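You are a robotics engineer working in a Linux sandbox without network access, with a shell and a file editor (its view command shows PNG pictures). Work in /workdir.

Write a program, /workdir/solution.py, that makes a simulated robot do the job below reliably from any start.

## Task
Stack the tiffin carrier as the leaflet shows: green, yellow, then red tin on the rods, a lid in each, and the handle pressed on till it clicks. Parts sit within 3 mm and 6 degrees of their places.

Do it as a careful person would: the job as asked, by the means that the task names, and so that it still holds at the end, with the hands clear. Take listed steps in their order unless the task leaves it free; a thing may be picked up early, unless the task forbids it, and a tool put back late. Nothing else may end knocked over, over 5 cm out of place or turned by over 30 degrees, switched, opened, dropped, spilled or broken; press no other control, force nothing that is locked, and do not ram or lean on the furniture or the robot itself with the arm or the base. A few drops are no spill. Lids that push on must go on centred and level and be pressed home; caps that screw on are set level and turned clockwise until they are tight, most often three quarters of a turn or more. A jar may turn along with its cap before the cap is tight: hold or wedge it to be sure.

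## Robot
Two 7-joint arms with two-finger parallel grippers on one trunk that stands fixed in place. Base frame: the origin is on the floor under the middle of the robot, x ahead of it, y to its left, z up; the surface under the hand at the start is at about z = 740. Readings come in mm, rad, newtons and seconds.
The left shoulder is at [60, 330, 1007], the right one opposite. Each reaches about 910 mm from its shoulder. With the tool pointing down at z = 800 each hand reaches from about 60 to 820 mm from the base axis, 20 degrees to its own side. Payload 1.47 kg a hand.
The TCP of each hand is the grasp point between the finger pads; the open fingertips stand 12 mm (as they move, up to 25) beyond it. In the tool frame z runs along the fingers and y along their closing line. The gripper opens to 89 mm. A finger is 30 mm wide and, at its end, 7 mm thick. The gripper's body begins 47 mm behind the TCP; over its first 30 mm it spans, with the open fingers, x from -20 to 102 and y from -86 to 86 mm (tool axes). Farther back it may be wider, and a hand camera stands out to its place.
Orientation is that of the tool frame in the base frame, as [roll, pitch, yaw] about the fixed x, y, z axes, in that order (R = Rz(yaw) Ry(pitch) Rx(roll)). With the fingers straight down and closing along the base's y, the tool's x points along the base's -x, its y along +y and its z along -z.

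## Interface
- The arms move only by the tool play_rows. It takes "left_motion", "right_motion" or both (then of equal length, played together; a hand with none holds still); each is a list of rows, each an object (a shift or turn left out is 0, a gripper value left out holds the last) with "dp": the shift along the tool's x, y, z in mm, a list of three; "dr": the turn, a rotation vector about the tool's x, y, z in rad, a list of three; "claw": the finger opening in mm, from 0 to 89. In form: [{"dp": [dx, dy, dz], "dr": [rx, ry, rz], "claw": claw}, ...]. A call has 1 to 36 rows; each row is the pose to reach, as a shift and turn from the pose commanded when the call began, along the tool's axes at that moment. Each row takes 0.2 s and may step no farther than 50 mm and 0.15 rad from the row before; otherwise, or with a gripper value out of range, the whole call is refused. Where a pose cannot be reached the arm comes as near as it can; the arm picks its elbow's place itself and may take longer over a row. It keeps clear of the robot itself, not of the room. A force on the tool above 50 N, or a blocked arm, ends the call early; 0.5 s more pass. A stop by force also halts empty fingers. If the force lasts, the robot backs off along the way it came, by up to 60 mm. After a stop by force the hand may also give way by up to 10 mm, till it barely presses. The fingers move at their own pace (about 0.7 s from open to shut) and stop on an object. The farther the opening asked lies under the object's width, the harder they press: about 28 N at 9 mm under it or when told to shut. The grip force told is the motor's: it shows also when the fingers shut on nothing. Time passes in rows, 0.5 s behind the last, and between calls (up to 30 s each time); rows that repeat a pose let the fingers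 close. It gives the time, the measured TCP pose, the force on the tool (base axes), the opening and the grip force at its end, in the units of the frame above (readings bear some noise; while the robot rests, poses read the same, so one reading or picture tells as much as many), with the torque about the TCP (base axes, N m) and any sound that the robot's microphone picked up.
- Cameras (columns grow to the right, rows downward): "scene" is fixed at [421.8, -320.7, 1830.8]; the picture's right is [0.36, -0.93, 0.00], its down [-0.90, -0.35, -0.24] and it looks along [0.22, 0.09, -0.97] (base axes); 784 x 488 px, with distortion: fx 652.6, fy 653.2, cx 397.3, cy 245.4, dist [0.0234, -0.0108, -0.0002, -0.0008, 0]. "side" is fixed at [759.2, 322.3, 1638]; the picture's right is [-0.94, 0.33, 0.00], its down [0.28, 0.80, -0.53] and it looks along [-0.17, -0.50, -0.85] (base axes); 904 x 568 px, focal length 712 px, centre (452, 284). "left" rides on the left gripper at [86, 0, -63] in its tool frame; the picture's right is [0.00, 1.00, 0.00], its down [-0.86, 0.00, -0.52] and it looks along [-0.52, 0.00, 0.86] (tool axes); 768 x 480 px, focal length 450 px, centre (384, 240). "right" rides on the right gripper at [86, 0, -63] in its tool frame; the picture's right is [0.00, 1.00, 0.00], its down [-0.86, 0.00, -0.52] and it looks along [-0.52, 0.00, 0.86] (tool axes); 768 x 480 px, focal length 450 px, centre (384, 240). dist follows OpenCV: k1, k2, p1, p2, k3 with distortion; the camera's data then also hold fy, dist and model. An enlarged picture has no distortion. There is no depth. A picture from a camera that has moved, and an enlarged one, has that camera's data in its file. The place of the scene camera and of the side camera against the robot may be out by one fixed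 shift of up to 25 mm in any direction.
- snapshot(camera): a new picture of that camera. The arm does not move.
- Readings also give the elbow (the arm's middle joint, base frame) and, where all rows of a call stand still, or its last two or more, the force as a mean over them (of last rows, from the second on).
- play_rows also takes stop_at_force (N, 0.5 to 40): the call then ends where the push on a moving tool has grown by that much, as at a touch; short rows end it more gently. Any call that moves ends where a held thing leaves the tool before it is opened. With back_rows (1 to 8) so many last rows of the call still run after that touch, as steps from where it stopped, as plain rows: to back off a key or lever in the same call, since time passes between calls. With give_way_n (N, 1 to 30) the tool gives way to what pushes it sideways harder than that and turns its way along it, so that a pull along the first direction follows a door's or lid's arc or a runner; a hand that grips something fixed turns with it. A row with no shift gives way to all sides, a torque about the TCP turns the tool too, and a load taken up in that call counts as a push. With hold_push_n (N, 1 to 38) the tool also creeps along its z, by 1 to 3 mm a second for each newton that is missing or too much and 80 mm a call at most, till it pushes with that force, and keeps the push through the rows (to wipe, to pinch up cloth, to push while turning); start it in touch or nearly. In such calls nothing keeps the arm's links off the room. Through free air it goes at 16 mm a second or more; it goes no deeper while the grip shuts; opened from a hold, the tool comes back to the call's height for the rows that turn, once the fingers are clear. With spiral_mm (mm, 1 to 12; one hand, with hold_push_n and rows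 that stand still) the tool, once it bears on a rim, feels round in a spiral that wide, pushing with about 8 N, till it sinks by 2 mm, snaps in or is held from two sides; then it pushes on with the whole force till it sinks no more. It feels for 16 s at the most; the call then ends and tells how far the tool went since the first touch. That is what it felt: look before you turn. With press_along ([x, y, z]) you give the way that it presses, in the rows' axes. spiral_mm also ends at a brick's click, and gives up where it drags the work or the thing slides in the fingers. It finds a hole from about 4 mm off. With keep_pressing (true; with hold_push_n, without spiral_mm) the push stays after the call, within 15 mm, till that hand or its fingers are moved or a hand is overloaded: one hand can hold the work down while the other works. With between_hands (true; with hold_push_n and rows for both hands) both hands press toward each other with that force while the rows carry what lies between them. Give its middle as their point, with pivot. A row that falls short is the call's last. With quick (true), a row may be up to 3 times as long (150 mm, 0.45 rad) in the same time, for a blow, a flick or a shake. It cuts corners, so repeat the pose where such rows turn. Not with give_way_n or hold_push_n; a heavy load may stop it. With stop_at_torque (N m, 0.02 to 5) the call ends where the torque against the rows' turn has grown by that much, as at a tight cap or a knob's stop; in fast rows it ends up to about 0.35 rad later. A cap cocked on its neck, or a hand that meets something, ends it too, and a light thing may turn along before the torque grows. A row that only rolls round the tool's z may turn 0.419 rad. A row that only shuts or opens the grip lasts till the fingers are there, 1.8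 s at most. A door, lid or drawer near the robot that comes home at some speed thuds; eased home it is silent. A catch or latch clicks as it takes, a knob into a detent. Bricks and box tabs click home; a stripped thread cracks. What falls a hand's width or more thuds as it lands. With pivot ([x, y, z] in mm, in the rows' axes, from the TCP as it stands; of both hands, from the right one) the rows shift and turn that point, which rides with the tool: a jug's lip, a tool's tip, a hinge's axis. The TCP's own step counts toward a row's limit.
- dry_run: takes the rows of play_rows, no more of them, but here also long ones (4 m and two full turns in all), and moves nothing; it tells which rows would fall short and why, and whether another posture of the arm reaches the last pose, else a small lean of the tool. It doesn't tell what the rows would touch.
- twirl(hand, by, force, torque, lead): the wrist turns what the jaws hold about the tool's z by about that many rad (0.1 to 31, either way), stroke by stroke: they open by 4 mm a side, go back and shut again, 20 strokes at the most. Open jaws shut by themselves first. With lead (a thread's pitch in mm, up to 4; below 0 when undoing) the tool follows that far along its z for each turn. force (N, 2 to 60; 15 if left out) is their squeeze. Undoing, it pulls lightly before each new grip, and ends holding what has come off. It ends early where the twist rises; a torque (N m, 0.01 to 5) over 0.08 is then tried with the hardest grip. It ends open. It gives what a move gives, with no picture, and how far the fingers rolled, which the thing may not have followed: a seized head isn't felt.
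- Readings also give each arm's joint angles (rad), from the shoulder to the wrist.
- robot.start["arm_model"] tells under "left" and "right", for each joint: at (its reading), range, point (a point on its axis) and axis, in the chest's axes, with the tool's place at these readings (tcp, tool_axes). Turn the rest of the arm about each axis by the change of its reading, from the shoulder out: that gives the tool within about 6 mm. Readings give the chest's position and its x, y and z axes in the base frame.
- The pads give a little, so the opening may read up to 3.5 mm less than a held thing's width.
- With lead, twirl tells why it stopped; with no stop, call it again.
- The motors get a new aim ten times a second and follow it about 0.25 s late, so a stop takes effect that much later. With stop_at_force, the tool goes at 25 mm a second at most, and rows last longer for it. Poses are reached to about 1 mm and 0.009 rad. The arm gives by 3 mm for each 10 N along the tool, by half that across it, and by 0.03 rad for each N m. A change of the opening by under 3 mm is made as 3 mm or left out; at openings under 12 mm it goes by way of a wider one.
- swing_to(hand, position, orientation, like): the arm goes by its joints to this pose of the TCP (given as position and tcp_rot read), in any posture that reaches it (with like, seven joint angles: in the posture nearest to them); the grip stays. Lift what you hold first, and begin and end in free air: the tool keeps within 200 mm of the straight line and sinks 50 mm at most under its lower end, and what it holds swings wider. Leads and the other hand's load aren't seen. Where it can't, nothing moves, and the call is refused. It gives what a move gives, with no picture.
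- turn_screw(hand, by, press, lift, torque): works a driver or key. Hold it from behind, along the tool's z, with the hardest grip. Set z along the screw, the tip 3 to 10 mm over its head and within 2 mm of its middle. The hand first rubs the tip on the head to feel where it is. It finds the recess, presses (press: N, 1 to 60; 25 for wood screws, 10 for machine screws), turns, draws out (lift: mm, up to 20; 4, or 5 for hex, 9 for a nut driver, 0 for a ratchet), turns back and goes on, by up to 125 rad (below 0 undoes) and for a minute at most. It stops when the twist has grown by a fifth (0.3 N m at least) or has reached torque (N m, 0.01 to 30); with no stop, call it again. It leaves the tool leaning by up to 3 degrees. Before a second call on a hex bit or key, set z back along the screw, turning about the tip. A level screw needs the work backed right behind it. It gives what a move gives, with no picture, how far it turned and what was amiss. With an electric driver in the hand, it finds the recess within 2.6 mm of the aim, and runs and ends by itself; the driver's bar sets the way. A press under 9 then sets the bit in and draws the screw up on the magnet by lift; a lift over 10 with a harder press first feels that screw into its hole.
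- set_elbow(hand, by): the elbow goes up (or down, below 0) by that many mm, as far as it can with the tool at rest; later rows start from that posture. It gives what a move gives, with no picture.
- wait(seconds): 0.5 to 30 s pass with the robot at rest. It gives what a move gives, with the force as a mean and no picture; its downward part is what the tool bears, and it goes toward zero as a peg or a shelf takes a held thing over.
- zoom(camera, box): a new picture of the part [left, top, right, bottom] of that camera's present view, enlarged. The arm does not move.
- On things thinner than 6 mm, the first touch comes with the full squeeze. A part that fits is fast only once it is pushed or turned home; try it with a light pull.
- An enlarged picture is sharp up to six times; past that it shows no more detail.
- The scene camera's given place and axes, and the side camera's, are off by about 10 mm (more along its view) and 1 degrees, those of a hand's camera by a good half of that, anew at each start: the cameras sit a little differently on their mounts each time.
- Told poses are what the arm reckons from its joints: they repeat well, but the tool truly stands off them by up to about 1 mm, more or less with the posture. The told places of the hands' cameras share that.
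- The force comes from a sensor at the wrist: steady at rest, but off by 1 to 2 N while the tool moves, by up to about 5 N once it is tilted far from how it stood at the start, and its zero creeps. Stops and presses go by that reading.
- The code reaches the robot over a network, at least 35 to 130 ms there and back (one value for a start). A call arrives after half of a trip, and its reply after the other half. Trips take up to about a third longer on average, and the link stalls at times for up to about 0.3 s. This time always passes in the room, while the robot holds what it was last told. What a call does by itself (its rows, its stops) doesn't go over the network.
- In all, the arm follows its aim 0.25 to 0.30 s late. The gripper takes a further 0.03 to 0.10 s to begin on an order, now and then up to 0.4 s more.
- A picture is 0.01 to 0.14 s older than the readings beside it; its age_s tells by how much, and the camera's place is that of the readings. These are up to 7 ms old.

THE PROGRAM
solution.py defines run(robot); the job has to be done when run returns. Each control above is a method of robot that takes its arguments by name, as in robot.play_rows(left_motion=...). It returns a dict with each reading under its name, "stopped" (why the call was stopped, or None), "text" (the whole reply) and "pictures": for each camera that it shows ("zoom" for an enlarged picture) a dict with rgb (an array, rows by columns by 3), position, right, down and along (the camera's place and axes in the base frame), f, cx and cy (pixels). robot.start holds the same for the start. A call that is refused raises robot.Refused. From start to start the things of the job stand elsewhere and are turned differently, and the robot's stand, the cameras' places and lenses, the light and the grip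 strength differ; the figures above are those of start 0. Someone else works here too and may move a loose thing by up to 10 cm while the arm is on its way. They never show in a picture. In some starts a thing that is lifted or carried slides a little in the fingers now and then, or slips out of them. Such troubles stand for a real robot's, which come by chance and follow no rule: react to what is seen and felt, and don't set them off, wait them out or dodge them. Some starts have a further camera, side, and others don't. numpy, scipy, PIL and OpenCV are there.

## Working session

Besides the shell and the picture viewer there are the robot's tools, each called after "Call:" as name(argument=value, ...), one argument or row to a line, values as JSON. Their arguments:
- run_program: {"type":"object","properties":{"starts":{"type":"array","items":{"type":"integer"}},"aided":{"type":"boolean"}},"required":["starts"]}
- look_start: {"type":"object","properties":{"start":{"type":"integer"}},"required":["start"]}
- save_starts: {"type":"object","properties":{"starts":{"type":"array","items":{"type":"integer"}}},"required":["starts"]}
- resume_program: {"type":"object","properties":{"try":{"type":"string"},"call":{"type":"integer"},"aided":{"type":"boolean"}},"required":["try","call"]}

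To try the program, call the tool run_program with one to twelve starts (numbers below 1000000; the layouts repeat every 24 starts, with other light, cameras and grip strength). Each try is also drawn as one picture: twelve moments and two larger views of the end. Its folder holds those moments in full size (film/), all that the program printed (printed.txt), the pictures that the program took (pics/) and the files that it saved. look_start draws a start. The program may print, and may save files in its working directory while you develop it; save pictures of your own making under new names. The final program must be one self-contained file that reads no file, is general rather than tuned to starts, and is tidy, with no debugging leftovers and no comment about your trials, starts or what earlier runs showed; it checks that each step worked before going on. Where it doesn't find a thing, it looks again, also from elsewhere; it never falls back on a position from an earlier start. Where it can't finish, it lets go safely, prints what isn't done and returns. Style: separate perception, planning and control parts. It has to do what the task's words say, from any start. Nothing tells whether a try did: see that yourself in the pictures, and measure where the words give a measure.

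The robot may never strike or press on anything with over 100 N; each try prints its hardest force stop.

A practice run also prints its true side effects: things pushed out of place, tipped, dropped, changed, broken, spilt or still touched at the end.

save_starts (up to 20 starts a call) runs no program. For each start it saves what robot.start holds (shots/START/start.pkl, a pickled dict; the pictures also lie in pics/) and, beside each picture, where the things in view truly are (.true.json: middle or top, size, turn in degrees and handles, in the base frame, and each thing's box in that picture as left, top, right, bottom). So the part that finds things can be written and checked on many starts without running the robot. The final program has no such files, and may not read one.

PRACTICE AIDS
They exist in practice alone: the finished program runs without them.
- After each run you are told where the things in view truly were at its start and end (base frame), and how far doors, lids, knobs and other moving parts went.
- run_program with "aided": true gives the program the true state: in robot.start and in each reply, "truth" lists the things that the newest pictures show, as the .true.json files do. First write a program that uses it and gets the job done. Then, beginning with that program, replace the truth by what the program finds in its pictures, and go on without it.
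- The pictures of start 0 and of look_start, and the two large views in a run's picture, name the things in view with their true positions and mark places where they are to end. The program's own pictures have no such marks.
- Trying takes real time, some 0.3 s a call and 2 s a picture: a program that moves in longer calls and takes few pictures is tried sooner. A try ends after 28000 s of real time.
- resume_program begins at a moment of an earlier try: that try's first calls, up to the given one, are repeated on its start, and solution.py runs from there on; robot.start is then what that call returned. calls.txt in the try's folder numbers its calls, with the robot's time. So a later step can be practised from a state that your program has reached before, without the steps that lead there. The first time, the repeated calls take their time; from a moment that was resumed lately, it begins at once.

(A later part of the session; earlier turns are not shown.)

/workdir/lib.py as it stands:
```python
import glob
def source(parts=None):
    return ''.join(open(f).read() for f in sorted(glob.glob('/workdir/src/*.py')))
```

View /workdir/runs/057_start127/film.png

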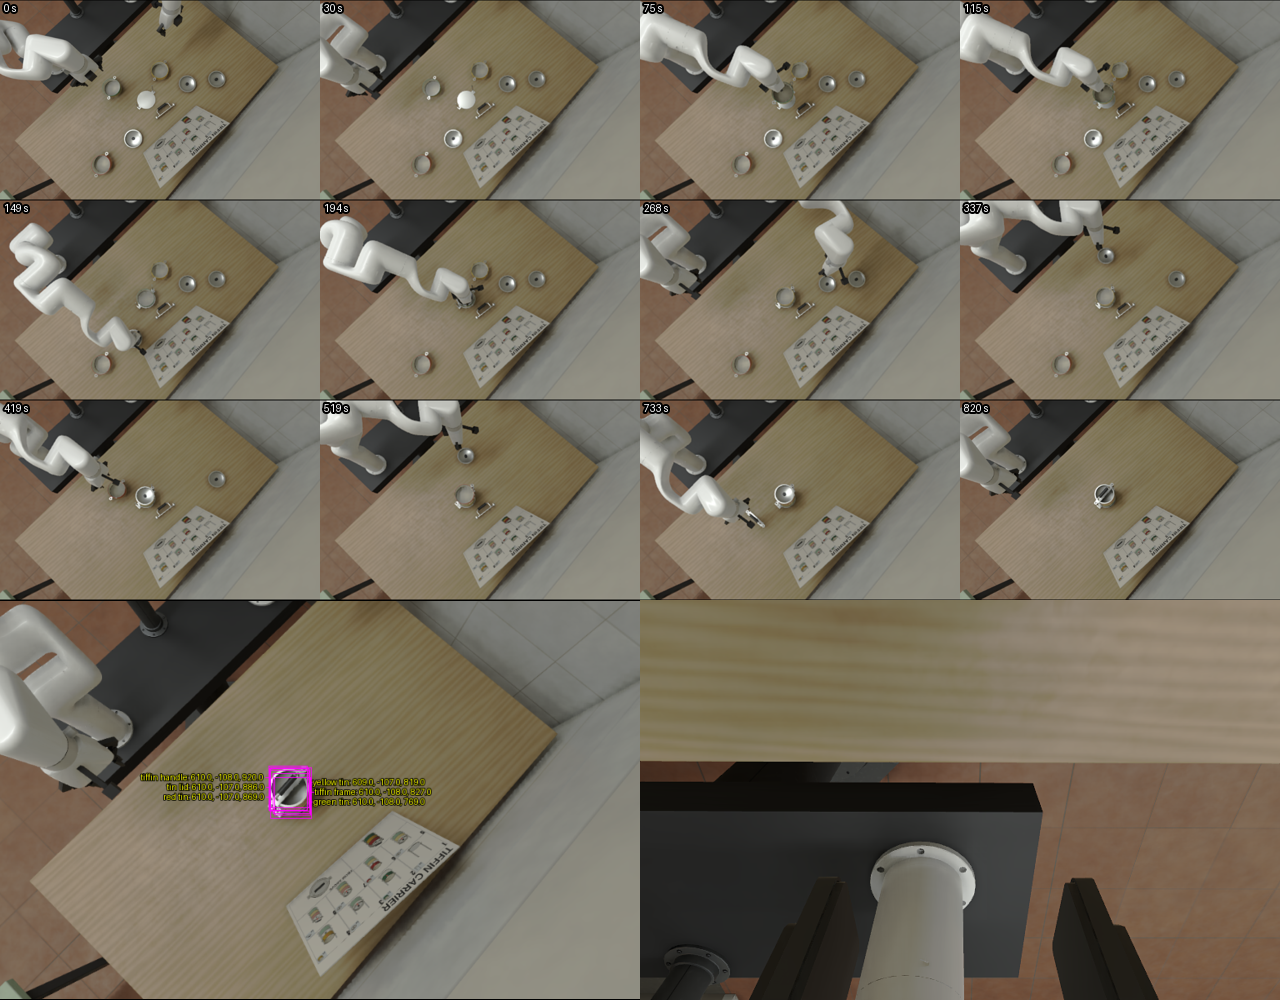

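Call:
run_program(
  starts=[132,133,134,135,136,137,138,139,140,141,142,143],
)

```text
start 132: the program ran to its end; ended at 564 s after 265 calls; force stops 0; side effects: none; picture: runs/058_start132/film.png
truly, at the start (base frame, mm): tiffin frame middle [581.0, -147.0, 827.0], turned -95.0 degrees; green tin middle [489.0, -322.0, 764.0], turned -10.0 degrees; tin lid middle [638.0, 179.0, 748.0], turned 12.0 degrees; yellow tin middle [473.0, 35.0, 764.0], turned 109.0 degrees; tin lid middle [733.0, -346.0, 748.0], turned -114.0 degrees; red tin middle [550.0, -501.0, 764.0], turned -164.0 degrees; tin lid middle [735.0, 47.0, 748.0], turned -178.0 degrees; tiffin handle middle [726.0, -165.0, 750.0], turned -54.0 degrees
truly, at the end (base frame, mm): tiffin frame middle [581.0, -146.0, 827.0], turned -94.0 degrees; green tin middle [581.0, -146.0, 769.0], turned 86.0 degrees; tin lid middle [581.0, -145.0, 836.0], turned -18.0 degrees; yellow tin middle [581.0, -146.0, 819.0], turned 86.0 degrees; tin lid middle [582.0, -146.0, 786.0], turned -42.0 degrees; red tin middle [581.0, -146.0, 869.0], turned -93.0 degrees; tin lid middle [582.0, -146.0, 886.0], turned 178.0 degrees; tiffin handle middle [581.0, -146.0, 920.0], turned 86.0 degrees
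Setback: the part left the fingers.
Setback: the part left the fingers.
The carrier is stacked and its handle has clicked.

start 133: the program ran to its end; ended at 509 s after 243 calls; force stops 0; side effects: none; picture: runs/058_start133/film.png
truly, at the start (base frame, mm): tiffin frame middle [519.0, -101.0, 827.0], turned 169.0 degrees; green tin middle [511.0, -306.0, 764.0], turned -78.0 degrees; tin lid middle [556.0, 260.0, 748.0], turned 167.0 degrees; yellow tin middle [512.0, 81.0, 764.0], turned 17.0 degrees; tin lid middle [690.0, -271.0, 748.0], turned -87.0 degrees; red tin middle [736.0, -433.0, 764.0], turned -1.0 degrees; tin lid middle [703.0, 81.0, 748.0], turned -126.0 degrees; tiffin handle middle [704.0, -98.0, 750.0], turned -156.0 degrees
truly, at the end (base frame, mm): tiffin frame middle [521.0, -100.0, 827.0], turned 170.0 degrees; green tin middle [521.0, -99.0, 769.0], turned -10.0 degrees; tin lid middle [521.0, -100.0, 886.0], turned 88.0 degrees; yellow tin middle [521.0, -99.0, 819.0], turned -10.0 degrees; tin lid middle [521.0, -98.0, 786.0], turned -63.0 degrees; red tin middle [521.0, -101.0, 869.0], turned -11.0 degrees; tin lid middle [522.0, -99.0, 836.0], turned -152.0 degrees; tiffin handle middle [521.0, -100.0, 920.0], turned 170.0 degrees
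Setback: the yellow tin has moved.
The carrier is stacked and its handle has clicked.

start 134: the program ran to its end; ended at 659 s after 311 calls; force stops 0; side effects: none; picture: runs/058_start134/film.png
truly, at the start (base frame, mm): tiffin frame middle [577.0, -74.0, 827.0], turned -169.0 degrees; green tin middle [559.0, -266.0, 764.0], turned 161.0 degrees; tin lid middle [631.0, 312.0, 748.0], turned 160.0 degrees; yellow tin middle [627.0, 101.0, 764.0], turned -111.0 degrees; tin lid middle [745.0, -296.0, 748.0], turned -172.0 degrees; red tin middle [663.0, -463.0, 764.0], turned -123.0 degrees; tin lid middle [795.0, 79.0, 748.0], turned 48.0 degrees; tiffin handle middle [745.0, -91.0, 750.0], turned 91.0 degrees
truly, at the end (base frame, mm): tiffin frame middle [578.0, -73.0, 827.0], turned -169.0 degrees; green tin middle [579.0, -73.0, 769.0], turned -169.0 degrees; tin lid middle [578.0, -73.0, 886.0], turned 115.0 degrees; yellow tin middle [578.0, -73.0, 819.0], turned -168.0 degrees; tin lid middle [579.0, -73.0, 786.0], turned -178.0 degrees; red tin middle [578.0, -73.0, 869.0], turned -168.0 degrees; tin lid middle [578.0, -72.0, 836.0], turned 30.0 degrees; tiffin handle middle [578.0, -73.0, 920.0], turned 11.0 degrees
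Setback: the part left the fingers.
Setback: the part left the fingers.
Setback: the lid has moved.
Setback: the part left the fingers.
The carrier is stacked and its handle has clicked.

start 135: the program ran to its end; ended at 586 s after 274 calls; force stops 0; side effects: none; picture: runs/058_start135/film.png
truly, at the start (base frame, mm): tiffin frame middle [525.0, -87.0, 827.0], turned 35.0 degrees; green tin middle [502.0, -301.0, 764.0], turned 131.0 degrees; tin lid middle [738.0, 333.0, 748.0], turned -103.0 degrees; yellow tin middle [568.0, 140.0, 764.0], turned 100.0 degrees; tin lid middle [687.0, -267.0, 748.0], turned -178.0 degrees; red tin middle [595.0, -489.0, 764.0], turned 16.0 degrees; tin lid middle [729.0, 127.0, 748.0], turned -70.0 degrees; tiffin handle middle [680.0, -54.0, 750.0], turned -111.0 degrees
truly, at the end (base frame, mm): tiffin frame middle [526.0, -87.0, 827.0], turned 34.0 degrees; green tin middle [527.0, -87.0, 769.0], turned -146.0 degrees; tin lid middle [527.0, -86.0, 886.0], turned 179.0 degrees; yellow tin middle [526.0, -86.0, 819.0], turned 35.0 degrees; tin lid middle [528.0, -86.0, 786.0], turned -170.0 degrees; red tin middle [526.0, -86.0, 869.0], turned 35.0 degrees; tin lid middle [526.0, -86.0, 836.0], turned 139.0 degrees; tiffin handle middle [526.0, -87.0, 920.0], turned -145.0 degrees
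Setback: the part left the fingers.
The carrier is stacked and its handle has clicked.

start 136: the program ran to its end; ended at 564 s after 268 calls; force stops 0; side effects: none; picture: runs/058_start136/film.png
truly, at the start (base frame, mm): tiffin frame middle [524.0, -114.0, 827.0], turned -164.0 degrees; green tin middle [467.0, -310.0, 764.0], turned 11.0 degrees; tin lid middle [486.0, 246.0, 748.0], turned 13.0 degrees; yellow tin middle [603.0, 57.0, 764.0], turned -27.0 degrees; tin lid middle [695.0, -301.0, 748.0], turned -179.0 degrees; red tin middle [566.0, -531.0, 764.0], turned -135.0 degrees; tin lid middle [784.0, 196.0, 748.0], turned 128.0 degrees; tiffin handle middle [714.0, -116.0, 764.0], turned -122.0 degrees
truly, at the end (base frame, mm): tiffin frame middle [526.0, -113.0, 827.0], turned -163.0 degrees; green tin middle [527.0, -112.0, 769.0], turned 17.0 degrees; tin lid middle [527.0, -112.0, 836.0], turned -10.0 degrees; yellow tin middle [527.0, -112.0, 819.0], turned 17.0 degrees; tin lid middle [527.0, -113.0, 786.0], turned -127.0 degrees; red tin middle [526.0, -113.0, 869.0], turned -163.0 degrees; tin lid middle [527.0, -112.0, 886.0], turned 73.0 degrees; tiffin handle middle [526.0, -113.0, 920.0], turned -163.0 degrees
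Setback: the green tin has moved.
Setback: the part left the fingers.
Setback: the part left the fingers.
Setback: the part left the fingers.
The carrier is stacked and its handle has clicked.

start 137: the program ran to its end; ended at 580 s after 260 calls; force stops 0; side effects: none; picture: runs/058_start137/film.png
truly, at the start (base frame, mm): tiffin frame middle [602.0, -48.0, 827.0], turned 78.0 degrees; green tin middle [406.0, -148.0, 764.0], turned -147.0 degrees; tin lid middle [709.0, 335.0, 748.0], turned 162.0 degrees; yellow tin middle [454.0, 175.0, 764.0], turned 0.0 degrees; tin lid middle [730.0, -253.0, 748.0], turned -127.0 degrees; red tin middle [559.0, -441.0, 764.0], turned -80.0 degrees; tin lid middle [663.0, 174.0, 748.0], turned 139.0 degrees; tiffin handle middle [746.0, -21.0, 750.0], turned 68.0 degrees
truly, at the end (base frame, mm): tiffin frame middle [602.0, -48.0, 827.0], turned 78.0 degrees; green tin middle [603.0, -48.0, 769.0], turned -102.0 degrees; tin lid middle [602.0, -48.0, 886.0], turned 123.0 degrees; yellow tin middle [603.0, -48.0, 819.0], turned 77.0 degrees; tin lid middle [604.0, -48.0, 786.0], turned -94.0 degrees; red tin middle [602.0, -48.0, 869.0], turned 79.0 degrees; tin lid middle [603.0, -48.0, 836.0], turned 70.0 degrees; tiffin handle middle [602.0, -48.0, 920.0], turned 78.0 degrees
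The carrier is stacked and its handle has clicked.

start 138: the program ran to its end; ended at 494 s after 237 calls; force stops 0; side effects: none; picture: runs/058_start138/film.png
truly, at the start (base frame, mm): tiffin frame middle [534.0, -33.0, 827.0], turned -169.0 degrees; green tin middle [535.0, -234.0, 764.0], turned -42.0 degrees; tin lid middle [706.0, 38.0, 748.0], turned -39.0 degrees; yellow tin middle [422.0, 155.0, 764.0], turned -15.0 degrees; tin lid middle [760.0, -310.0, 748.0], turned 159.0 degrees; red tin middle [677.0, -502.0, 764.0], turned 39.0 degrees; tin lid middle [870.0, 130.0, 748.0], turned 18.0 degrees; tiffin handle middle [725.0, -155.0, 750.0], turned -3.0 degrees
truly, at the end (base frame, mm): tiffin frame middle [534.0, -33.0, 827.0], turned -169.0 degrees; green tin middle [535.0, -34.0, 769.0], turned 11.0 degrees; tin lid middle [535.0, -33.0, 836.0], turned -43.0 degrees; yellow tin middle [535.0, -33.0, 819.0], turned 10.0 degrees; tin lid middle [535.0, -33.0, 786.0], turned 170.0 degrees; red tin middle [534.0, -33.0, 869.0], turned 11.0 degrees; tin lid middle [534.0, -32.0, 886.0], turned -53.0 degrees; tiffin handle middle [534.0, -33.0, 920.0], turned 11.0 degrees
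The carrier is stacked and its handle has clicked.

start 139: the program ran to its end; ended at 510 s after 239 calls; force stops 0; side effects: none; picture: runs/058_start139/film.png
truly, at the start (base frame, mm): tiffin frame middle [640.0, -103.0, 827.0], turned 148.0 degrees; green tin middle [564.0, -297.0, 764.0], turned -45.0 degrees; tin lid middle [779.0, 262.0, 748.0], turned 128.0 degrees; yellow tin middle [380.0, 70.0, 764.0], turned 128.0 degrees; tin lid middle [757.0, -322.0, 748.0], turned 152.0 degrees; red tin middle [688.0, -530.0, 764.0], turned -76.0 degrees; tin lid middle [712.0, 71.0, 748.0], turned 57.0 degrees; tiffin handle middle [800.0, -110.0, 764.0], turned -92.0 degrees
truly, at the end (base frame, mm): tiffin frame middle [640.0, -104.0, 827.0], turned 147.0 degrees; green tin middle [641.0, -105.0, 769.0], turned -33.0 degrees; tin lid middle [641.0, -105.0, 886.0], turned 54.0 degrees; yellow tin middle [641.0, -105.0, 819.0], turned -33.0 degrees; tin lid middle [641.0, -105.0, 786.0], turned 119.0 degrees; red tin middle [641.0, -105.0, 869.0], turned -33.0 degrees; tin lid middle [641.0, -104.0, 836.0], turned -13.0 degrees; tiffin handle middle [640.0, -104.0, 920.0], turned -33.0 degrees
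Setback: the part left the fingers.
Setback: the part left the fingers.
Setback: the part left the fingers.
The carrier is stacked and its handle has clicked.

start 140: the program ran to its end; ended at 614 s after 293 calls; force stops 0; side effects: none; picture: runs/058_start140/film.png
truly, at the start (base frame, mm): tiffin frame middle [529.0, -12.0, 827.0], turned -171.0 degrees; green tin middle [566.0, -222.0, 764.0], turned 150.0 degrees; tin lid middle [614.0, 313.0, 748.0], turned -87.0 degrees; yellow tin middle [560.0, 157.0, 764.0], turned -9.0 degrees; tin lid middle [737.0, -225.0, 748.0], turned -70.0 degrees; red tin middle [616.0, -393.0, 764.0], turned 163.0 degrees; tin lid middle [749.0, 188.0, 748.0], turned -85.0 degrees; tiffin handle middle [740.0, 26.0, 750.0], turned -103.0 degrees
truly, at the end (base frame, mm): tiffin frame middle [530.0, -12.0, 827.0], turned -171.0 degrees; green tin middle [530.0, -11.0, 769.0], turned -172.0 degrees; tin lid middle [531.0, -11.0, 836.0], turned -147.0 degrees; yellow tin middle [531.0, -12.0, 819.0], turned 8.0 degrees; tin lid middle [531.0, -11.0, 786.0], turned -62.0 degrees; red tin middle [531.0, -12.0, 869.0], turned -172.0 degrees; tin lid middle [532.0, -11.0, 886.0], turned -101.0 degrees; tiffin handle middle [530.0, -12.0, 920.0], turned -171.0 degrees
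Setback: the lid has moved.
The carrier is stacked and its handle has clicked.

start 141: the program ran to its end; ended at 796 s after 377 calls; force stops 0; side effects: none; picture: runs/058_start141/film.png
truly, at the start (base frame, mm): tiffin frame middle [574.0, -1.0, 827.0], turned 79.0 degrees; green tin middle [488.0, -229.0, 764.0], turned -6.0 degrees; tin lid middle [694.0, 331.0, 748.0], turned 5.0 degrees; yellow tin middle [525.0, 202.0, 764.0], turned 144.0 degrees; tin lid middle [783.0, -269.0, 748.0], turned 84.0 degrees; red tin middle [616.0, -410.0, 764.0], turned -175.0 degrees; tin lid middle [730.0, 86.0, 748.0], turned 83.0 degrees; tiffin handle middle [742.0, -97.0, 750.0], turned -89.0 degrees
truly, at the end (base frame, mm): tiffin frame middle [574.0, 1.0, 827.0], turned 81.0 degrees; green tin middle [573.0, 1.0, 769.0], turned 80.0 degrees; tin lid middle [574.0, 2.0, 886.0], turned -58.0 degrees; yellow tin middle [574.0, 1.0, 819.0], turned -99.0 degrees; tin lid middle [574.0, 1.0, 786.0], turned -164.0 degrees; red tin middle [574.0, 1.0, 869.0], turned -99.0 degrees; tin lid middle [574.0, 1.0, 836.0], turned 119.0 degrees; tiffin handle middle [574.0, 1.0, 920.0], turned -99.0 degrees
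Setback: the part left the fingers.
Setback: the part left the fingers.
Setback: the part left the fingers.
Setback: the part left the fingers.
Setback: the part left the fingers.
Setback: the part left the fingers.
Setback: the part left the fingers.
Setback: the part left the fingers.
The carrier is stacked and its handle has clicked.

start 142: the program ran to its end; ended at 901 s after 379 calls; force stops 0; side effects: none; picture: runs/058_start142/film.png
truly, at the start (base frame, mm): tiffin frame middle [516.0, -110.0, 827.0], turned -82.0 degrees; green tin middle [424.0, -304.0, 764.0], turned -161.0 degrees; tin lid middle [722.0, 268.0, 748.0], turned -166.0 degrees; yellow tin middle [529.0, 74.0, 764.0], turned -126.0 degrees; tin lid middle [618.0, -320.0, 748.0], turned -78.0 degrees; red tin middle [672.0, -557.0, 764.0], turned -172.0 degrees; tin lid middle [755.0, 106.0, 748.0], turned -81.0 degrees; tiffin handle middle [716.0, -78.0, 750.0], turned -121.0 degrees; leaflet middle [941.0, -82.0, 873.0], turned -93.0 degrees
truly, at the end (base frame, mm): tiffin frame middle [517.0, -109.0, 827.0], turned -81.0 degrees; green tin middle [517.0, -109.0, 769.0], turned -81.0 degrees; tin lid middle [518.0, -108.0, 886.0], turned 101.0 degrees; yellow tin middle [517.0, -109.0, 819.0], turned -81.0 degrees; tin lid middle [517.0, -109.0, 786.0], turned -9.0 degrees; red tin middle [517.0, -109.0, 869.0], turned -81.0 degrees; tin lid middle [518.0, -108.0, 836.0], turned -79.0 degrees; tiffin handle middle [517.0, -109.0, 920.0], turned -81.0 degrees
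Setback: the part left the fingers.
Setback: the part left the fingers.
Setback: the part left the fingers.
Setback: the part left the fingers.
The carrier is stacked and its handle has clicked.

start 143: the program ran to its end; ended at 774 s after 330 calls; force stops 0; side effects: none; picture: runs/058_start143/film.png
truly, at the start (base frame, mm): tiffin frame middle [644.0, -124.0, 827.0], turned -87.0 degrees; green tin middle [434.0, -291.0, 764.0], turned -59.0 degrees; tin lid middle [781.0, 286.0, 748.0], turned -62.0 degrees; yellow tin middle [521.0, 60.0, 764.0], turned -102.0 degrees; tin lid middle [694.0, -347.0, 748.0], turned -87.0 degrees; red tin middle [623.0, -484.0, 764.0], turned -1.0 degrees; tin lid middle [666.0, 62.0, 748.0], turned -76.0 degrees; tiffin handle middle [817.0, -170.0, 750.0], turned 25.0 degrees
truly, at the end (base frame, mm): tiffin frame middle [643.0, -124.0, 827.0], turned -87.0 degrees; green tin middle [644.0, -124.0, 769.0], turned 93.0 degrees; tin lid middle [644.0, -123.0, 886.0], turned -122.0 degrees; yellow tin middle [643.0, -124.0, 819.0], turned -87.0 degrees; tin lid middle [644.0, -123.0, 786.0], turned -24.0 degrees; red tin middle [643.0, -124.0, 869.0], turned 94.0 degrees; tin lid middle [643.0, -124.0, 836.0], turned -42.0 degrees; tiffin handle middle [643.0, -124.0, 920.0], turned 93.0 degrees
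Setback: the green tin has moved.
The carrier is stacked and its handle has clicked.
```

```bash
cd /workdir; cp solution.py good_058.py; cat dev_solution.py; echo ------; cat inject.py; echo ------; cat exp6.py; echo -----; cat exp4.py; echo ----; cat harness.py; ls runs | grep -E '^05[0-6]'
```

```text
import sys; sys.path.insert(0,'/workdir')
import lib, builtins
_log=open('log.txt','w')
def print(*a):
    builtins.print(*a,file=_log,flush=True)
    if str(a[0]).startswith(('Set','Sto','Not','The','END')): builtins.print(*a)
exec(lib.source()); exec(open('/workdir/harness.py').read())
------
# dev only: opens the fingers on the way over the stack, to see how parts land
_rng=np.random.default_rng(int(_time.time()*1000)%2**31)
_po=Handler.put_on; _pl=Hand.play
def _put(self,goal):
    _S['inject']=_rng.random()<_S.get('rate',{}).get(self.load.part.kind,.5) and _S.get('drops',0)<_S.get('most',99); _S['goal']=goal@self.load.grasp.pose
    try: return _po(self,goal)
    finally: _S['inject']=False
_put.__name__='w'; Handler.put_on=_put
def _play(self,poses,gap=None,**o):
    if _S.get('inject') and apart(poses[-1],_S['goal'])<3 and apart(poses[0],_S['goal'])>60:
        _S['inject']=False; _S['drops']=_S.get('drops',0)+1
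        d=_rng.choice([_rng.uniform(0,25),_rng.uniform(10,110)]); w=unit((poses[0][:3,3]-poses[-1][:3,3])*(X+Y)); at=shifted(poses[-1],w*d)
        self.move(at); print(f'INJECT {_S["job"].handler.load.part.name} step {_S["job"].scene.steps} at {d:.0f}')
        _pl(self,[self.aim],self.gap+8); _pl(self,[self.aim]*3,0)
        if not self.holding: raise Trouble('it was let fall')
        poses=[p for p in poses if apart(p,poses[-1])<=d]
    return _pl(self,poses,gap,**o)
_play.__name__='w'; Hand.play=_play
------
_S['rate']={'tin':0,'lid':.6,'handle':0}; _S['most']=2
_r0=_rng
class _R:
    random=staticmethod(_r0.random); uniform=staticmethod(_r0.uniform); choice=staticmethod(lambda l:_r0.uniform(55,85))
_rng=_R
-----
_ji2=Job.__init__
def _i2(self,r):
    _ji2(self,r); s=self.scene
    s.stacked=[Part(st.name,SHAPES[st.name.split()[-1]],make_pose(Z*st.seat)) for st in STEPS[:5]]
    s.stack=stack_of(s.stacked,make_pose((527,-86,740),turn(Z*35*DEGREE))); s.last_seen=np.array([500,-50,900.])
    self.hands.choose_main(s.stack.middle)
Job.__init__=_i2
----
# executed after the source, in its namespace: logs and keeps pictures
import pickle, time as _time, traceback
np.set_printoptions(precision=2,suppress=True,linewidth=200)
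_S=dict(n=0,clock=0)
_KIND={'tin lid':'lid','tiffin frame':'frame','tiffin handle':'handle'}; _MID={'tin':24,'lid':8.3,'frame':87,'handle':24}
def _vs_truth(p):
    T=[t for t in _S.get('truth') or [] if _KIND.get(t['name'],'tin')==p.kind]
    if not T: return ''
    c=apply(p.pose,[0,0,_MID[p.kind]]); t=min(T,key=lambda t:length(c-t['centre']))
    return f"vs truth {(c-t['centre']).round(1)} yaw {0 if p.kind=='lid' else (bearing(p.pose[:3,0])/DEGREE-t['yaw']+90)%180-90:.1f} tilt {np.arccos(min(1,p.pose[2,2]))/DEGREE:.1f}/{t['tilt']}"
class _Robot:
    def __init__(s,r): s.r=r; s.start=r.start; s.Refused=r.Refused
    def __getattr__(s,k):
        def f(**a):
            try: q=getattr(s.r,k)(**a)
            except s.Refused as e: print('   REFUSED',k,e); raise
            if k=='snapshot': _S['pic']=q['pictures'][a['camera']]; _S['truth']=q.get('truth'); return q
            side=a.get('hand') or ('left' if 'left_motion' in a else 'right'); g=lambda n:q[side+'_'+n]; _S['clock']=q['clock']
            extra=[l[:170] for l in q['text'].split('\n') if not l.startswith(('left_','right_','chest','clock','stopped in','truth')) and 'joints allow' not in l]
            names=[f.name for f in traceback.extract_stack()[:-1] if f.name not in('play','call','run','work','move_next_part','w','<module>','_run','_p','_run_code','_run_module_as_main','_play','_put','_e','attempt')][-3:]
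            print(f"  {q['clock']:6.1f} {side[0]} {'.'.join(names):28s}",g('position'),'F',g('ft_force'),'gap',g('finger_gap'),'q',str(np.round(g('joint angles'),1).tolist()).replace(' ',''),(q['stopped'] or '').replace('the force on the tool changed by as much as was asked; the commanded pose now lies on the row\'s line, as far along as the tool got','TOUCH')[:150],extra or '')
            return q
        return f
_look=Hand.look
def _l(self):
    v=_look(self); _S['n']+=1; tag=[f.name for f in traceback.extract_stack()[:-1] if f.name!='look_at'][-1]
    _S['file']=f"{_S['n']:03d}_{tag}"; _S['rec']=dict(pic=_S['pic'],tool=self.pose,gap=self.gap,side=self.side,truth=_S['truth'],mount=np.eye(4) if self.mount is None else self.mount,steps=_S['job'].scene.steps,stacked=[(p.name,p.pose) for p in _S['job'].scene.stacked],loose=[(p.name,p.pose) for p in _S['job'].scene.loose],stack=_S['job'].scene.stack and _S['job'].scene.stack.pose)
    pickle.dump(_S['rec'],open(_S['file']+'.pkl','wb')); _S['fits']=[]; print('LOOK',_S['file'],'' if self.mount is not None else 'NO MOUNT'); return v
Hand.look=_l
def _keep(p,prior=None):
    _S['fits'].append((p.name,p.pose,p.match,len(p.shape.edges),prior)); pickle.dump(_S['fits'],open(_S['file']+'.fit','wb'))
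_fit=fit
def fit(view,part,*a,**k):
    p=_fit(view,part,*a,**k); who=[f.name for f in traceback.extract_stack()[:-1]]
    if 'find_parts' not in who and part.kind!='fingers' and 'find_askew' not in who and 'find_tumbled_lid' not in who:
        print(f"   FIT {who[-1]} {p.name} {p.match:.2f} moved",(difference(p.pose,part.pose)/MM_AND_DEGREES).round(1),_vs_truth(p)); _keep(p,part.pose)
    return p
_fp=find_parts
def find_parts(*a,**k):
    P=_fp(*a,**k)
    for p in P: print(f"   SEEN {p.name} {p.match:.2f}",p.pose[:3,3].round(),_vs_truth(p)); _keep(p)
    return P
_ji=Job.__init__
def _i(self,r): _S['job']=self; _ji(self,r)
Job.__init__=_i
_pk=Handler.pick
def _p(self,hand,part,grasp): print(f'PICK step {self.scene.steps}',hand.side,part.name,part.pose[:3,3].round(),f'cost {grasp.cost:.1f}'); return _pk(self,hand,part,grasp)
_p.__name__='w'; Handler.pick=_p
_run=run
def run(robot):
    t=_time.process_time(); _run(_Robot(robot)); print('END clock',_S['clock'],'looks',_S['n'],'cpu',round(_time.process_time()-t))
050_start111
051_start100
051_start104
051_start115
051_start117
051_start87
051_start96
052_start118
053_start118
054_start118
055_start118
056_start118
```

```bash
cd /workdir; (cat dev_solution.py; echo "exec(open('/workdir/inject.py').read()); exec(open('/workdir/exp6.py').read())") > solution.py; cat lg.sh
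```

```text
#!/bin/bash
# lg.sh RUN PATTERN BEFORE AFTER [max matches]; X = extra lines to drop
grep -m ${5:-1} -B$3 -A$4 -E "$2" /workdir/runs/$1/log.txt | grep -vE "${X:-^$}" | sed 's/  */ /g; s/vs truth/T/; s/stopped in row [0-9]* ([a-z ]*)://; s/; the commanded pose is now the measured one//; s/, /,/g' | if [ -z "$Q" ]; then sed 's/ q \[[^]]*\]//'; else cat; fi | cut -c1-${W:-170}
```

Call:
run_program(
  starts=[87,96,100,104,115,117,110,98],
  aided=true,
)

```text
start 87: the program ran to its end; ended at 695 s after 319 calls; force stops 0; side effects: tin lid was dropped, not set down; picture: runs/059_start87/film.png
truly, at the start (base frame, mm): tiffin frame middle [525.0, -87.0, 827.0], turned 35.0 degrees; green tin middle [502.0, -301.0, 764.0], turned 131.0 degrees; tin lid middle [738.0, 333.0, 748.0], turned -103.0 degrees; yellow tin middle [568.0, 140.0, 764.0], turned 100.0 degrees; tin lid middle [687.0, -267.0, 748.0], turned -178.0 degrees; red tin middle [595.0, -489.0, 764.0], turned 16.0 degrees; tin lid middle [729.0, 127.0, 748.0], turned -70.0 degrees; tiffin handle middle [680.0, -54.0, 750.0], turned -111.0 degrees
truly, at the end (base frame, mm): tiffin frame middle [526.0, -86.0, 827.0], turned 34.0 degrees; green tin middle [526.0, -86.0, 769.0], turned -145.0 degrees; tin lid middle [527.0, -85.0, 886.0], turned 180.0 degrees; yellow tin middle [526.0, -85.0, 819.0], turned 35.0 degrees; tin lid middle [527.0, -85.0, 786.0], turned 58.0 degrees; red tin middle [526.0, -85.0, 869.0], turned 35.0 degrees; tin lid middle [527.0, -86.0, 836.0], turned -163.0 degrees; tiffin handle middle [526.0, -86.0, 920.0], turned -146.0 degrees
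Setback: the green tin has moved.
Setback: it was let fall.
Setback: it was let fall.
The carrier is stacked and its handle has clicked.
END clock 695.1 looks 63 cpu 69

start 96: the program ran to its end; ended at 762 s after 362 calls; force stops 0; side effects: tin lid was dropped, not set down; picture: runs/059_start96/film.png
truly, at the start (base frame, mm): tiffin frame middle [567.0, -147.0, 827.0], turned 6.0 degrees; green tin middle [442.0, -379.0, 764.0], turned 65.0 degrees; tin lid middle [669.0, 89.0, 748.0], turned -75.0 degrees; yellow tin middle [529.0, 29.0, 764.0], turned 85.0 degrees; tin lid middle [701.0, -405.0, 748.0], turned -1.0 degrees; red tin middle [830.0, -571.0, 764.0], turned 104.0 degrees; tin lid middle [747.0, -100.0, 748.0], turned -110.0 degrees; tiffin handle middle [739.0, -223.0, 750.0], turned -169.0 degrees
truly, at the end (base frame, mm): tiffin frame middle [567.0, -147.0, 827.0], turned 7.0 degrees; green tin middle [568.0, -147.0, 769.0], turned 7.0 degrees; tin lid middle [567.0, -147.0, 886.0], turned 35.0 degrees; yellow tin middle [567.0, -147.0, 819.0], turned 7.0 degrees; tin lid middle [568.0, -146.0, 786.0], turned 35.0 degrees; red tin middle [567.0, -148.0, 869.0], turned -174.0 degrees; tin lid middle [567.0, -147.0, 836.0], turned -119.0 degrees; tiffin handle middle [567.0, -147.0, 920.0], turned -174.0 degrees
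Setback: it was let fall.
Setback: the part left the fingers.
Setback: the part left the fingers.
Setback: the part left the fingers.
Setback: it was let fall.
Setback: the part left the fingers.
Setback: the part left the fingers.
The carrier is stacked and its handle has clicked.
END clock 762.4 looks 73 cpu 84

start 100: the program ran to its end; ended at 607 s after 283 calls; force stops 0; side effects: tin lid was dropped, not set down; tin lid was dropped, not set down; picture: runs/059_start100/film.png
truly, at the start (base frame, mm): tiffin frame middle [661.0, -184.0, 827.0], turned 8.0 degrees; green tin middle [530.0, -364.0, 764.0], turned -86.0 degrees; tin lid middle [599.0, 184.0, 748.0], turned -88.0 degrees; yellow tin middle [421.0, 34.0, 764.0], turned -115.0 degrees; tin lid middle [465.0, -162.0, 748.0], turned 74.0 degrees; red tin middle [540.0, -559.0, 764.0], turned -1.0 degrees; tin lid middle [697.0, 17.0, 748.0], turned 13.0 degrees; tiffin handle middle [788.0, -153.0, 764.0], turned -99.0 degrees
truly, at the end (base frame, mm): tiffin frame middle [662.0, -184.0, 827.0], turned 8.0 degrees; green tin middle [662.0, -184.0, 769.0], turned 9.0 degrees; tin lid middle [663.0, -184.0, 886.0], turned 131.0 degrees; yellow tin middle [662.0, -184.0, 819.0], turned -172.0 degrees; tin lid middle [663.0, -183.0, 786.0], turned 88.0 degrees; red tin middle [663.0, -184.0, 869.0], turned 9.0 degrees; tin lid middle [663.0, -184.0, 836.0], turned -9.0 degrees; tiffin handle middle [662.0, -184.0, 920.0], turned 8.0 degrees
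Setback: the green tin has moved.
Setback: it was let fall.
Setback: it was let fall.
The carrier is stacked and its handle has clicked.
END clock 606.8 looks 57 cpu 53

start 104: the program ran to its end; ended at 665 s after 307 calls; force stops 0; side effects: none; picture: runs/059_start104/film.png
truly, at the start (base frame, mm): tiffin frame middle [623.0, -68.0, 827.0], turned -173.0 degrees; green tin middle [447.0, -150.0, 764.0], turned -61.0 degrees; tin lid middle [682.0, 382.0, 748.0], turned -46.0 degrees; yellow tin middle [480.0, 155.0, 764.0], turned 114.0 degrees; tin lid middle [660.0, -445.0, 748.0], turned 33.0 degrees; red tin middle [467.0, -460.0, 764.0], turned 95.0 degrees; tin lid middle [707.0, 111.0, 748.0], turned -168.0 degrees; tiffin handle middle [765.0, -71.0, 750.0], turned 77.0 degrees
truly, at the end (base frame, mm): tiffin frame middle [623.0, -68.0, 827.0], turned -173.0 degrees; green tin middle [624.0, -68.0, 769.0], turned -173.0 degrees; tin lid middle [624.0, -67.0, 886.0], turned -126.0 degrees; yellow tin middle [623.0, -67.0, 819.0], turned 8.0 degrees; tin lid middle [624.0, -67.0, 786.0], turned 70.0 degrees; red tin middle [624.0, -67.0, 869.0], turned -174.0 degrees; tin lid middle [624.0, -67.0, 836.0], turned 38.0 degrees; tiffin handle middle [623.0, -68.0, 920.0], turned 7.0 degrees
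Setback: the green tin has moved.
Setback: it was let fall.
The carrier is stacked and its handle has clicked.
END clock 664.5 looks 60 cpu 58

start 115: the program ran to its end; ended at 638 s after 297 calls; force stops 0; side effects: tin lid was dropped, not set down; tin lid was dropped, not set down; picture: runs/059_start115/film.png
truly, at the start (base frame, mm): tiffin frame middle [640.0, -103.0, 827.0], turned 148.0 degrees; green tin middle [564.0, -297.0, 764.0], turned -45.0 degrees; tin lid middle [779.0, 262.0, 748.0], turned 128.0 degrees; yellow tin middle [380.0, 70.0, 764.0], turned 128.0 degrees; tin lid middle [757.0, -322.0, 748.0], turned 152.0 degrees; red tin middle [688.0, -530.0, 764.0], turned -76.0 degrees; tin lid middle [712.0, 71.0, 748.0], turned 57.0 degrees; tiffin handle middle [800.0, -110.0, 764.0], turned -92.0 degrees
truly, at the end (base frame, mm): tiffin frame middle [642.0, -106.0, 827.0], turned 148.0 degrees; green tin middle [642.0, -106.0, 769.0], turned -31.0 degrees; tin lid middle [644.0, -107.0, 886.0], turned -169.0 degrees; yellow tin middle [643.0, -105.0, 819.0], turned -32.0 degrees; tin lid middle [642.0, -106.0, 786.0], turned 120.0 degrees; red tin middle [643.0, -107.0, 869.0], turned -32.0 degrees; tin lid middle [643.0, -105.0, 836.0], turned 80.0 degrees; tiffin handle middle [642.0, -106.0, 920.0], turned -32.0 degrees
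Setback: it was let fall.
Setback: it was let fall.
The carrier is stacked and its handle has clicked.
END clock 638.1 looks 58 cpu 53

start 117: the program ran to its end; ended at 748 s after 321 calls; force stops 0; side effects: tin lid was dropped, not set down; picture: runs/059_start117/film.png
truly, at the start (base frame, mm): tiffin frame middle [574.0, -1.0, 827.0], turned 79.0 degrees; green tin middle [488.0, -229.0, 764.0], turned -6.0 degrees; tin lid middle [694.0, 331.0, 748.0], turned 5.0 degrees; yellow tin middle [525.0, 202.0, 764.0], turned 144.0 degrees; tin lid middle [783.0, -269.0, 748.0], turned 84.0 degrees; red tin middle [616.0, -410.0, 764.0], turned -175.0 degrees; tin lid middle [730.0, 86.0, 748.0], turned 83.0 degrees; tiffin handle middle [742.0, -97.0, 750.0], turned -89.0 degrees
truly, at the end (base frame, mm): tiffin frame middle [574.0, 0.0, 827.0], turned 79.0 degrees; green tin middle [576.0, 0.0, 769.0], turned 79.0 degrees; tin lid middle [574.0, 1.0, 886.0], turned -59.0 degrees; yellow tin middle [575.0, 0.0, 819.0], turned 79.0 degrees; tin lid middle [576.0, 1.0, 786.0], turned 9.0 degrees; red tin middle [574.0, 0.0, 869.0], turned -100.0 degrees; tin lid middle [575.0, 0.0, 836.0], turned 117.0 degrees; tiffin handle middle [574.0, 0.0, 920.0], turned -101.0 degrees
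Setback: it was let fall.
Setback: it was let fall.
The carrier is stacked and its handle has clicked.
END clock 747.5 looks 65 cpu 94

start 110: the program ran to its end; ended at 704 s after 324 calls; force stops 0; side effects: tin lid was dropped, not set down; picture: runs/059_start110/film.png
truly, at the start (base frame, mm): tiffin frame middle [577.0, -74.0, 827.0], turned -169.0 degrees; green tin middle [559.0, -266.0, 764.0], turned 161.0 degrees; tin lid middle [631.0, 312.0, 748.0], turned 160.0 degrees; yellow tin middle [627.0, 101.0, 764.0], turned -111.0 degrees; tin lid middle [745.0, -296.0, 748.0], turned -172.0 degrees; red tin middle [663.0, -463.0, 764.0], turned -123.0 degrees; tin lid middle [795.0, 79.0, 748.0], turned 48.0 degrees; tiffin handle middle [745.0, -91.0, 750.0], turned 91.0 degrees
truly, at the end (base frame, mm): tiffin frame middle [577.0, -72.0, 827.0], turned -169.0 degrees; green tin middle [577.0, -71.0, 769.0], turned -170.0 degrees; tin lid middle [578.0, -72.0, 886.0], turned 88.0 degrees; yellow tin middle [577.0, -71.0, 819.0], turned -169.0 degrees; tin lid middle [578.0, -72.0, 786.0], turned -132.0 degrees; red tin middle [577.0, -71.0, 869.0], turned -169.0 degrees; tin lid middle [577.0, -71.0, 836.0], turned 31.0 degrees; tiffin handle middle [577.0, -72.0, 920.0], turned 11.0 degrees
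Setback: it was let fall.
Setback: it was let fall.
Setback: the lid has moved.
The carrier is stacked and its handle has clicked.
END clock 704.3 looks 63 cpu 66

start 98: the program ran to its end; ended at 1594 s after 583 calls; force stops 0; side effects: tin lid on the floor; picture: runs/059_start98/film.png
truly, at the start (base frame, mm): tiffin frame middle [538.0, -191.0, 827.0], turned 112.0 degrees; green tin middle [547.0, -411.0, 764.0], turned -16.0 degrees; tin lid middle [487.0, 225.0, 748.0], turned 113.0 degrees; yellow tin middle [581.0, 29.0, 764.0], turned 3.0 degrees; tin lid middle [700.0, -244.0, 748.0], turned -90.0 degrees; red tin middle [730.0, -420.0, 764.0], turned -117.0 degrees; tin lid middle [740.0, 109.0, 748.0], turned -70.0 degrees; tiffin handle middle [747.0, -77.0, 750.0], turned -76.0 degrees
truly, at the end (base frame, mm): tiffin frame middle [538.0, -192.0, 827.0], turned 111.0 degrees; green tin middle [539.0, -191.0, 769.0], turned -69.0 degrees; tin lid middle [538.0, -192.0, 836.0], turned -13.0 degrees; yellow tin middle [538.0, -192.0, 819.0], turned -70.0 degrees; tin lid middle [539.0, -192.0, 786.0], turned -114.0 degrees; red tin middle [539.0, -192.0, 869.0], turned 111.0 degrees; tin lid middle [1038.0, -588.0, 8.0], turned 74.0 degrees; tiffin handle middle [747.0, -77.0, 750.0], turned -76.0 degrees
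Setback: it was let fall.
Setback: no lid is to be found.
Setback: no lid is to be found.
Setback: no lid is to be found.
Setback: no lid is to be found.
Setback: no lid is to be found.
Setback: no lid is to be found.
Setback: no lid is to be found.
Setback: no lid is to be found.
Setback: no lid is to be found.
Setback: no lid is to be found.
Setback: no lid is to be found.
Not done: put on the lid, put on the handle, press the handle till it clicks.
END clock 1594.1 looks 179 cpu 415
```

```bash
cd /workdir; cp good_058.py solution.py
```

```text
(no output)
```

```bash
cd /workdir; cmp solution.py good_058.py && echo "solution.py == good_058.py"; for r in runs/059_*; do echo "== $r"; grep -E "INJECT|PICK.*lid|Setback" $r/log.txt | grep -v "no lid" | cut -c1-90; done; echo; grep -c -E "pick.grip.*gap 8[0-9]" runs/059_*/log.txt
```

```text
solution.py == good_058.py
== runs/059_start100
Setback: the green tin has moved.
PICK step 1 right lid [ 466. -163.  741.] cost 0.0
INJECT lid step 1 at 63
Setback: it was let fall.
PICK step 1 right lid [ 741. -257.  741.] cost 0.0
PICK step 3 right lid [697.  17. 741.] cost 0.5
PICK step 5 left lid [599. 184. 740.] cost 0.0
PICK step 5 right lid [472.  40. 741.] cost 0.0
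INJECT lid step 5 at 76
Setback: it was let fall.
PICK step 5 left lid [605. -70. 757.] cost 0.0
PICK step 5 right lid [425.  18. 741.] cost 0.0
== runs/059_start104
Setback: the green tin has moved.
PICK step 1 right lid [ 659. -445.  740.] cost 0.0
PICK step 3 right lid [707. 111. 740.] cost 1.7
INJECT lid step 3 at 62
Setback: it was let fall.
PICK step 3 left lid [554.  55. 756.] cost 0.0
PICK step 3 right lid [384.  80. 740.] cost 0.0
PICK step 5 left lid [683. 382. 740.] cost 0.0
PICK step 5 right lid [425.  85. 740.] cost 0.0
== runs/059_start110
PICK step 1 right lid [ 745. -296.  740.] cost 0.0
INJECT lid step 1 at 74
Setback: it was let fall.
PICK step 1 right lid [ 616. -140.  769.] cost 0.5
INJECT lid step 1 at 69
Setback: it was let fall.
PICK step 1 right lid [ 671. -140.  740.] cost 0.0
PICK step 3 left lid [796.  79. 740.] cost 1.7
PICK step 3 right lid [426.  85. 740.] cost 0.0
PICK step 5 left lid [631. 311. 740.] cost 0.0
PICK step 5 right lid [427.  85. 740.] cost 0.0
Setback: the lid has moved.
PICK step 5 right lid [378. 142. 740.] cost 3.1
== runs/059_start115
PICK step 1 right lid [ 758. -321.  741.] cost 0.0
PICK step 3 right lid [711.  72. 740.] cost 1.7
INJECT lid step 3 at 76
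Setback: it was let fall.
PICK step 3 left lid [548.  11. 756.] cost 0.0
PICK step 3 right lid [419.  62. 740.] cost 0.0
PICK step 5 left lid [778. 262. 739.] cost 0.5
PICK step 5 right lid [471.  40. 740.] cost 0.0
INJECT lid step 5 at 69
Setback: it was let fall.
PICK step 5 right lid [ 496. -201.  756.] cost 0.0
PICK step 5 right lid [ 389. -201.  740.] cost 0.0
== runs/059_start117
PICK step 1 right lid [ 783. -269.  741.] cost 0.5
INJECT lid step 1 at 62
Setback: it was let fall.
PICK step 1 right lid [415. -23. 758.] cost 0.0
PICK step 1 right lid [ 391. -204.  739.] cost 0.0
INJECT lid step 1 at 72
Setback: it was let fall.
PICK step 1 right lid [479.  44. 739.] cost 0.0
PICK step 3 right lid [731.  86. 741.] cost 1.7
PICK step 5 left lid [695. 332. 740.] cost 0.0
PICK step 5 right lid [379.  86. 740.] cost 0.0
== runs/059_start87
Setback: the green tin has moved.
PICK step 1 right lid [ 688. -267.  740.] cost 0.0
INJECT lid step 1 at 79
Setback: it was let fall.
PICK step 1 right lid [ 585. -148.  766.] cost 0.0
INJECT lid step 1 at 70
Setback: it was let fall.
PICK step 1 right lid [ 625. -189.  757.] cost 0.0
PICK step 1 right lid [ 486. -339.  740.] cost 0.0
PICK step 3 left lid [729. 126. 740.] cost 0.0
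PICK step 3 right lid [380.  86. 740.] cost 0.0
PICK step 5 left lid [739. 332. 740.] cost 0.0
PICK step 5 right lid [380.  86. 740.] cost 0.0
== runs/059_start96
PICK step 1 right lid [ 701. -405.  740.] cost 0.0
PICK step 3 right lid [ 747. -100.  740.] cost 0.5
PICK step 5 right lid [669.  88. 740.] cost 1.0
INJECT lid step 5 at 85
Setback: it was let fall.
PICK step 5 left lid [599. -33. 756.] cost 0.0
PICK step 5 right lid [373.  50. 740.] cost 0.0
Setback: the part left the fingers.
PICK step 5 right lid [439.  26. 740.] cost 0.0
Setback: the part left the fingers.
PICK step 5 right lid [439.  26. 740.] cost 0.0
Setback: the part left the fingers.
PICK step 5 right lid [482.   5. 740.] cost 0.0
INJECT lid step 5 at 59
Setback: it was let fall.
PICK step 5 left lid [421.  90. 756.] cost 0.0
Setback: the part left the fingers.
PICK step 5 left lid [420.  91. 756.] cost 0.0
PICK step 5 right lid [390.  74. 740.] cost 0.0
Setback: the part left the fingers.
== runs/059_start98
PICK step 1 right lid [ 699. -243.  740.] cost 0.0
PICK step 3 left lid [486. 224. 740.] cost 0.0
PICK step 3 right lid [424.  86. 740.] cost 0.0
PICK step 5 right lid [739. 109. 740.] cost 2.4
INJECT lid step 5 at 83
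Setback: it was let fall.

runs/059_start100/log.txt:1
runs/059_start104/log.txt:1
runs/059_start110/log.txt:0
runs/059_start115/log.txt:2
runs/059_start117/log.txt:1
runs/059_start87/log.txt:1
runs/059_start96/log.txt:3
runs/059_start98/log.txt:0
```

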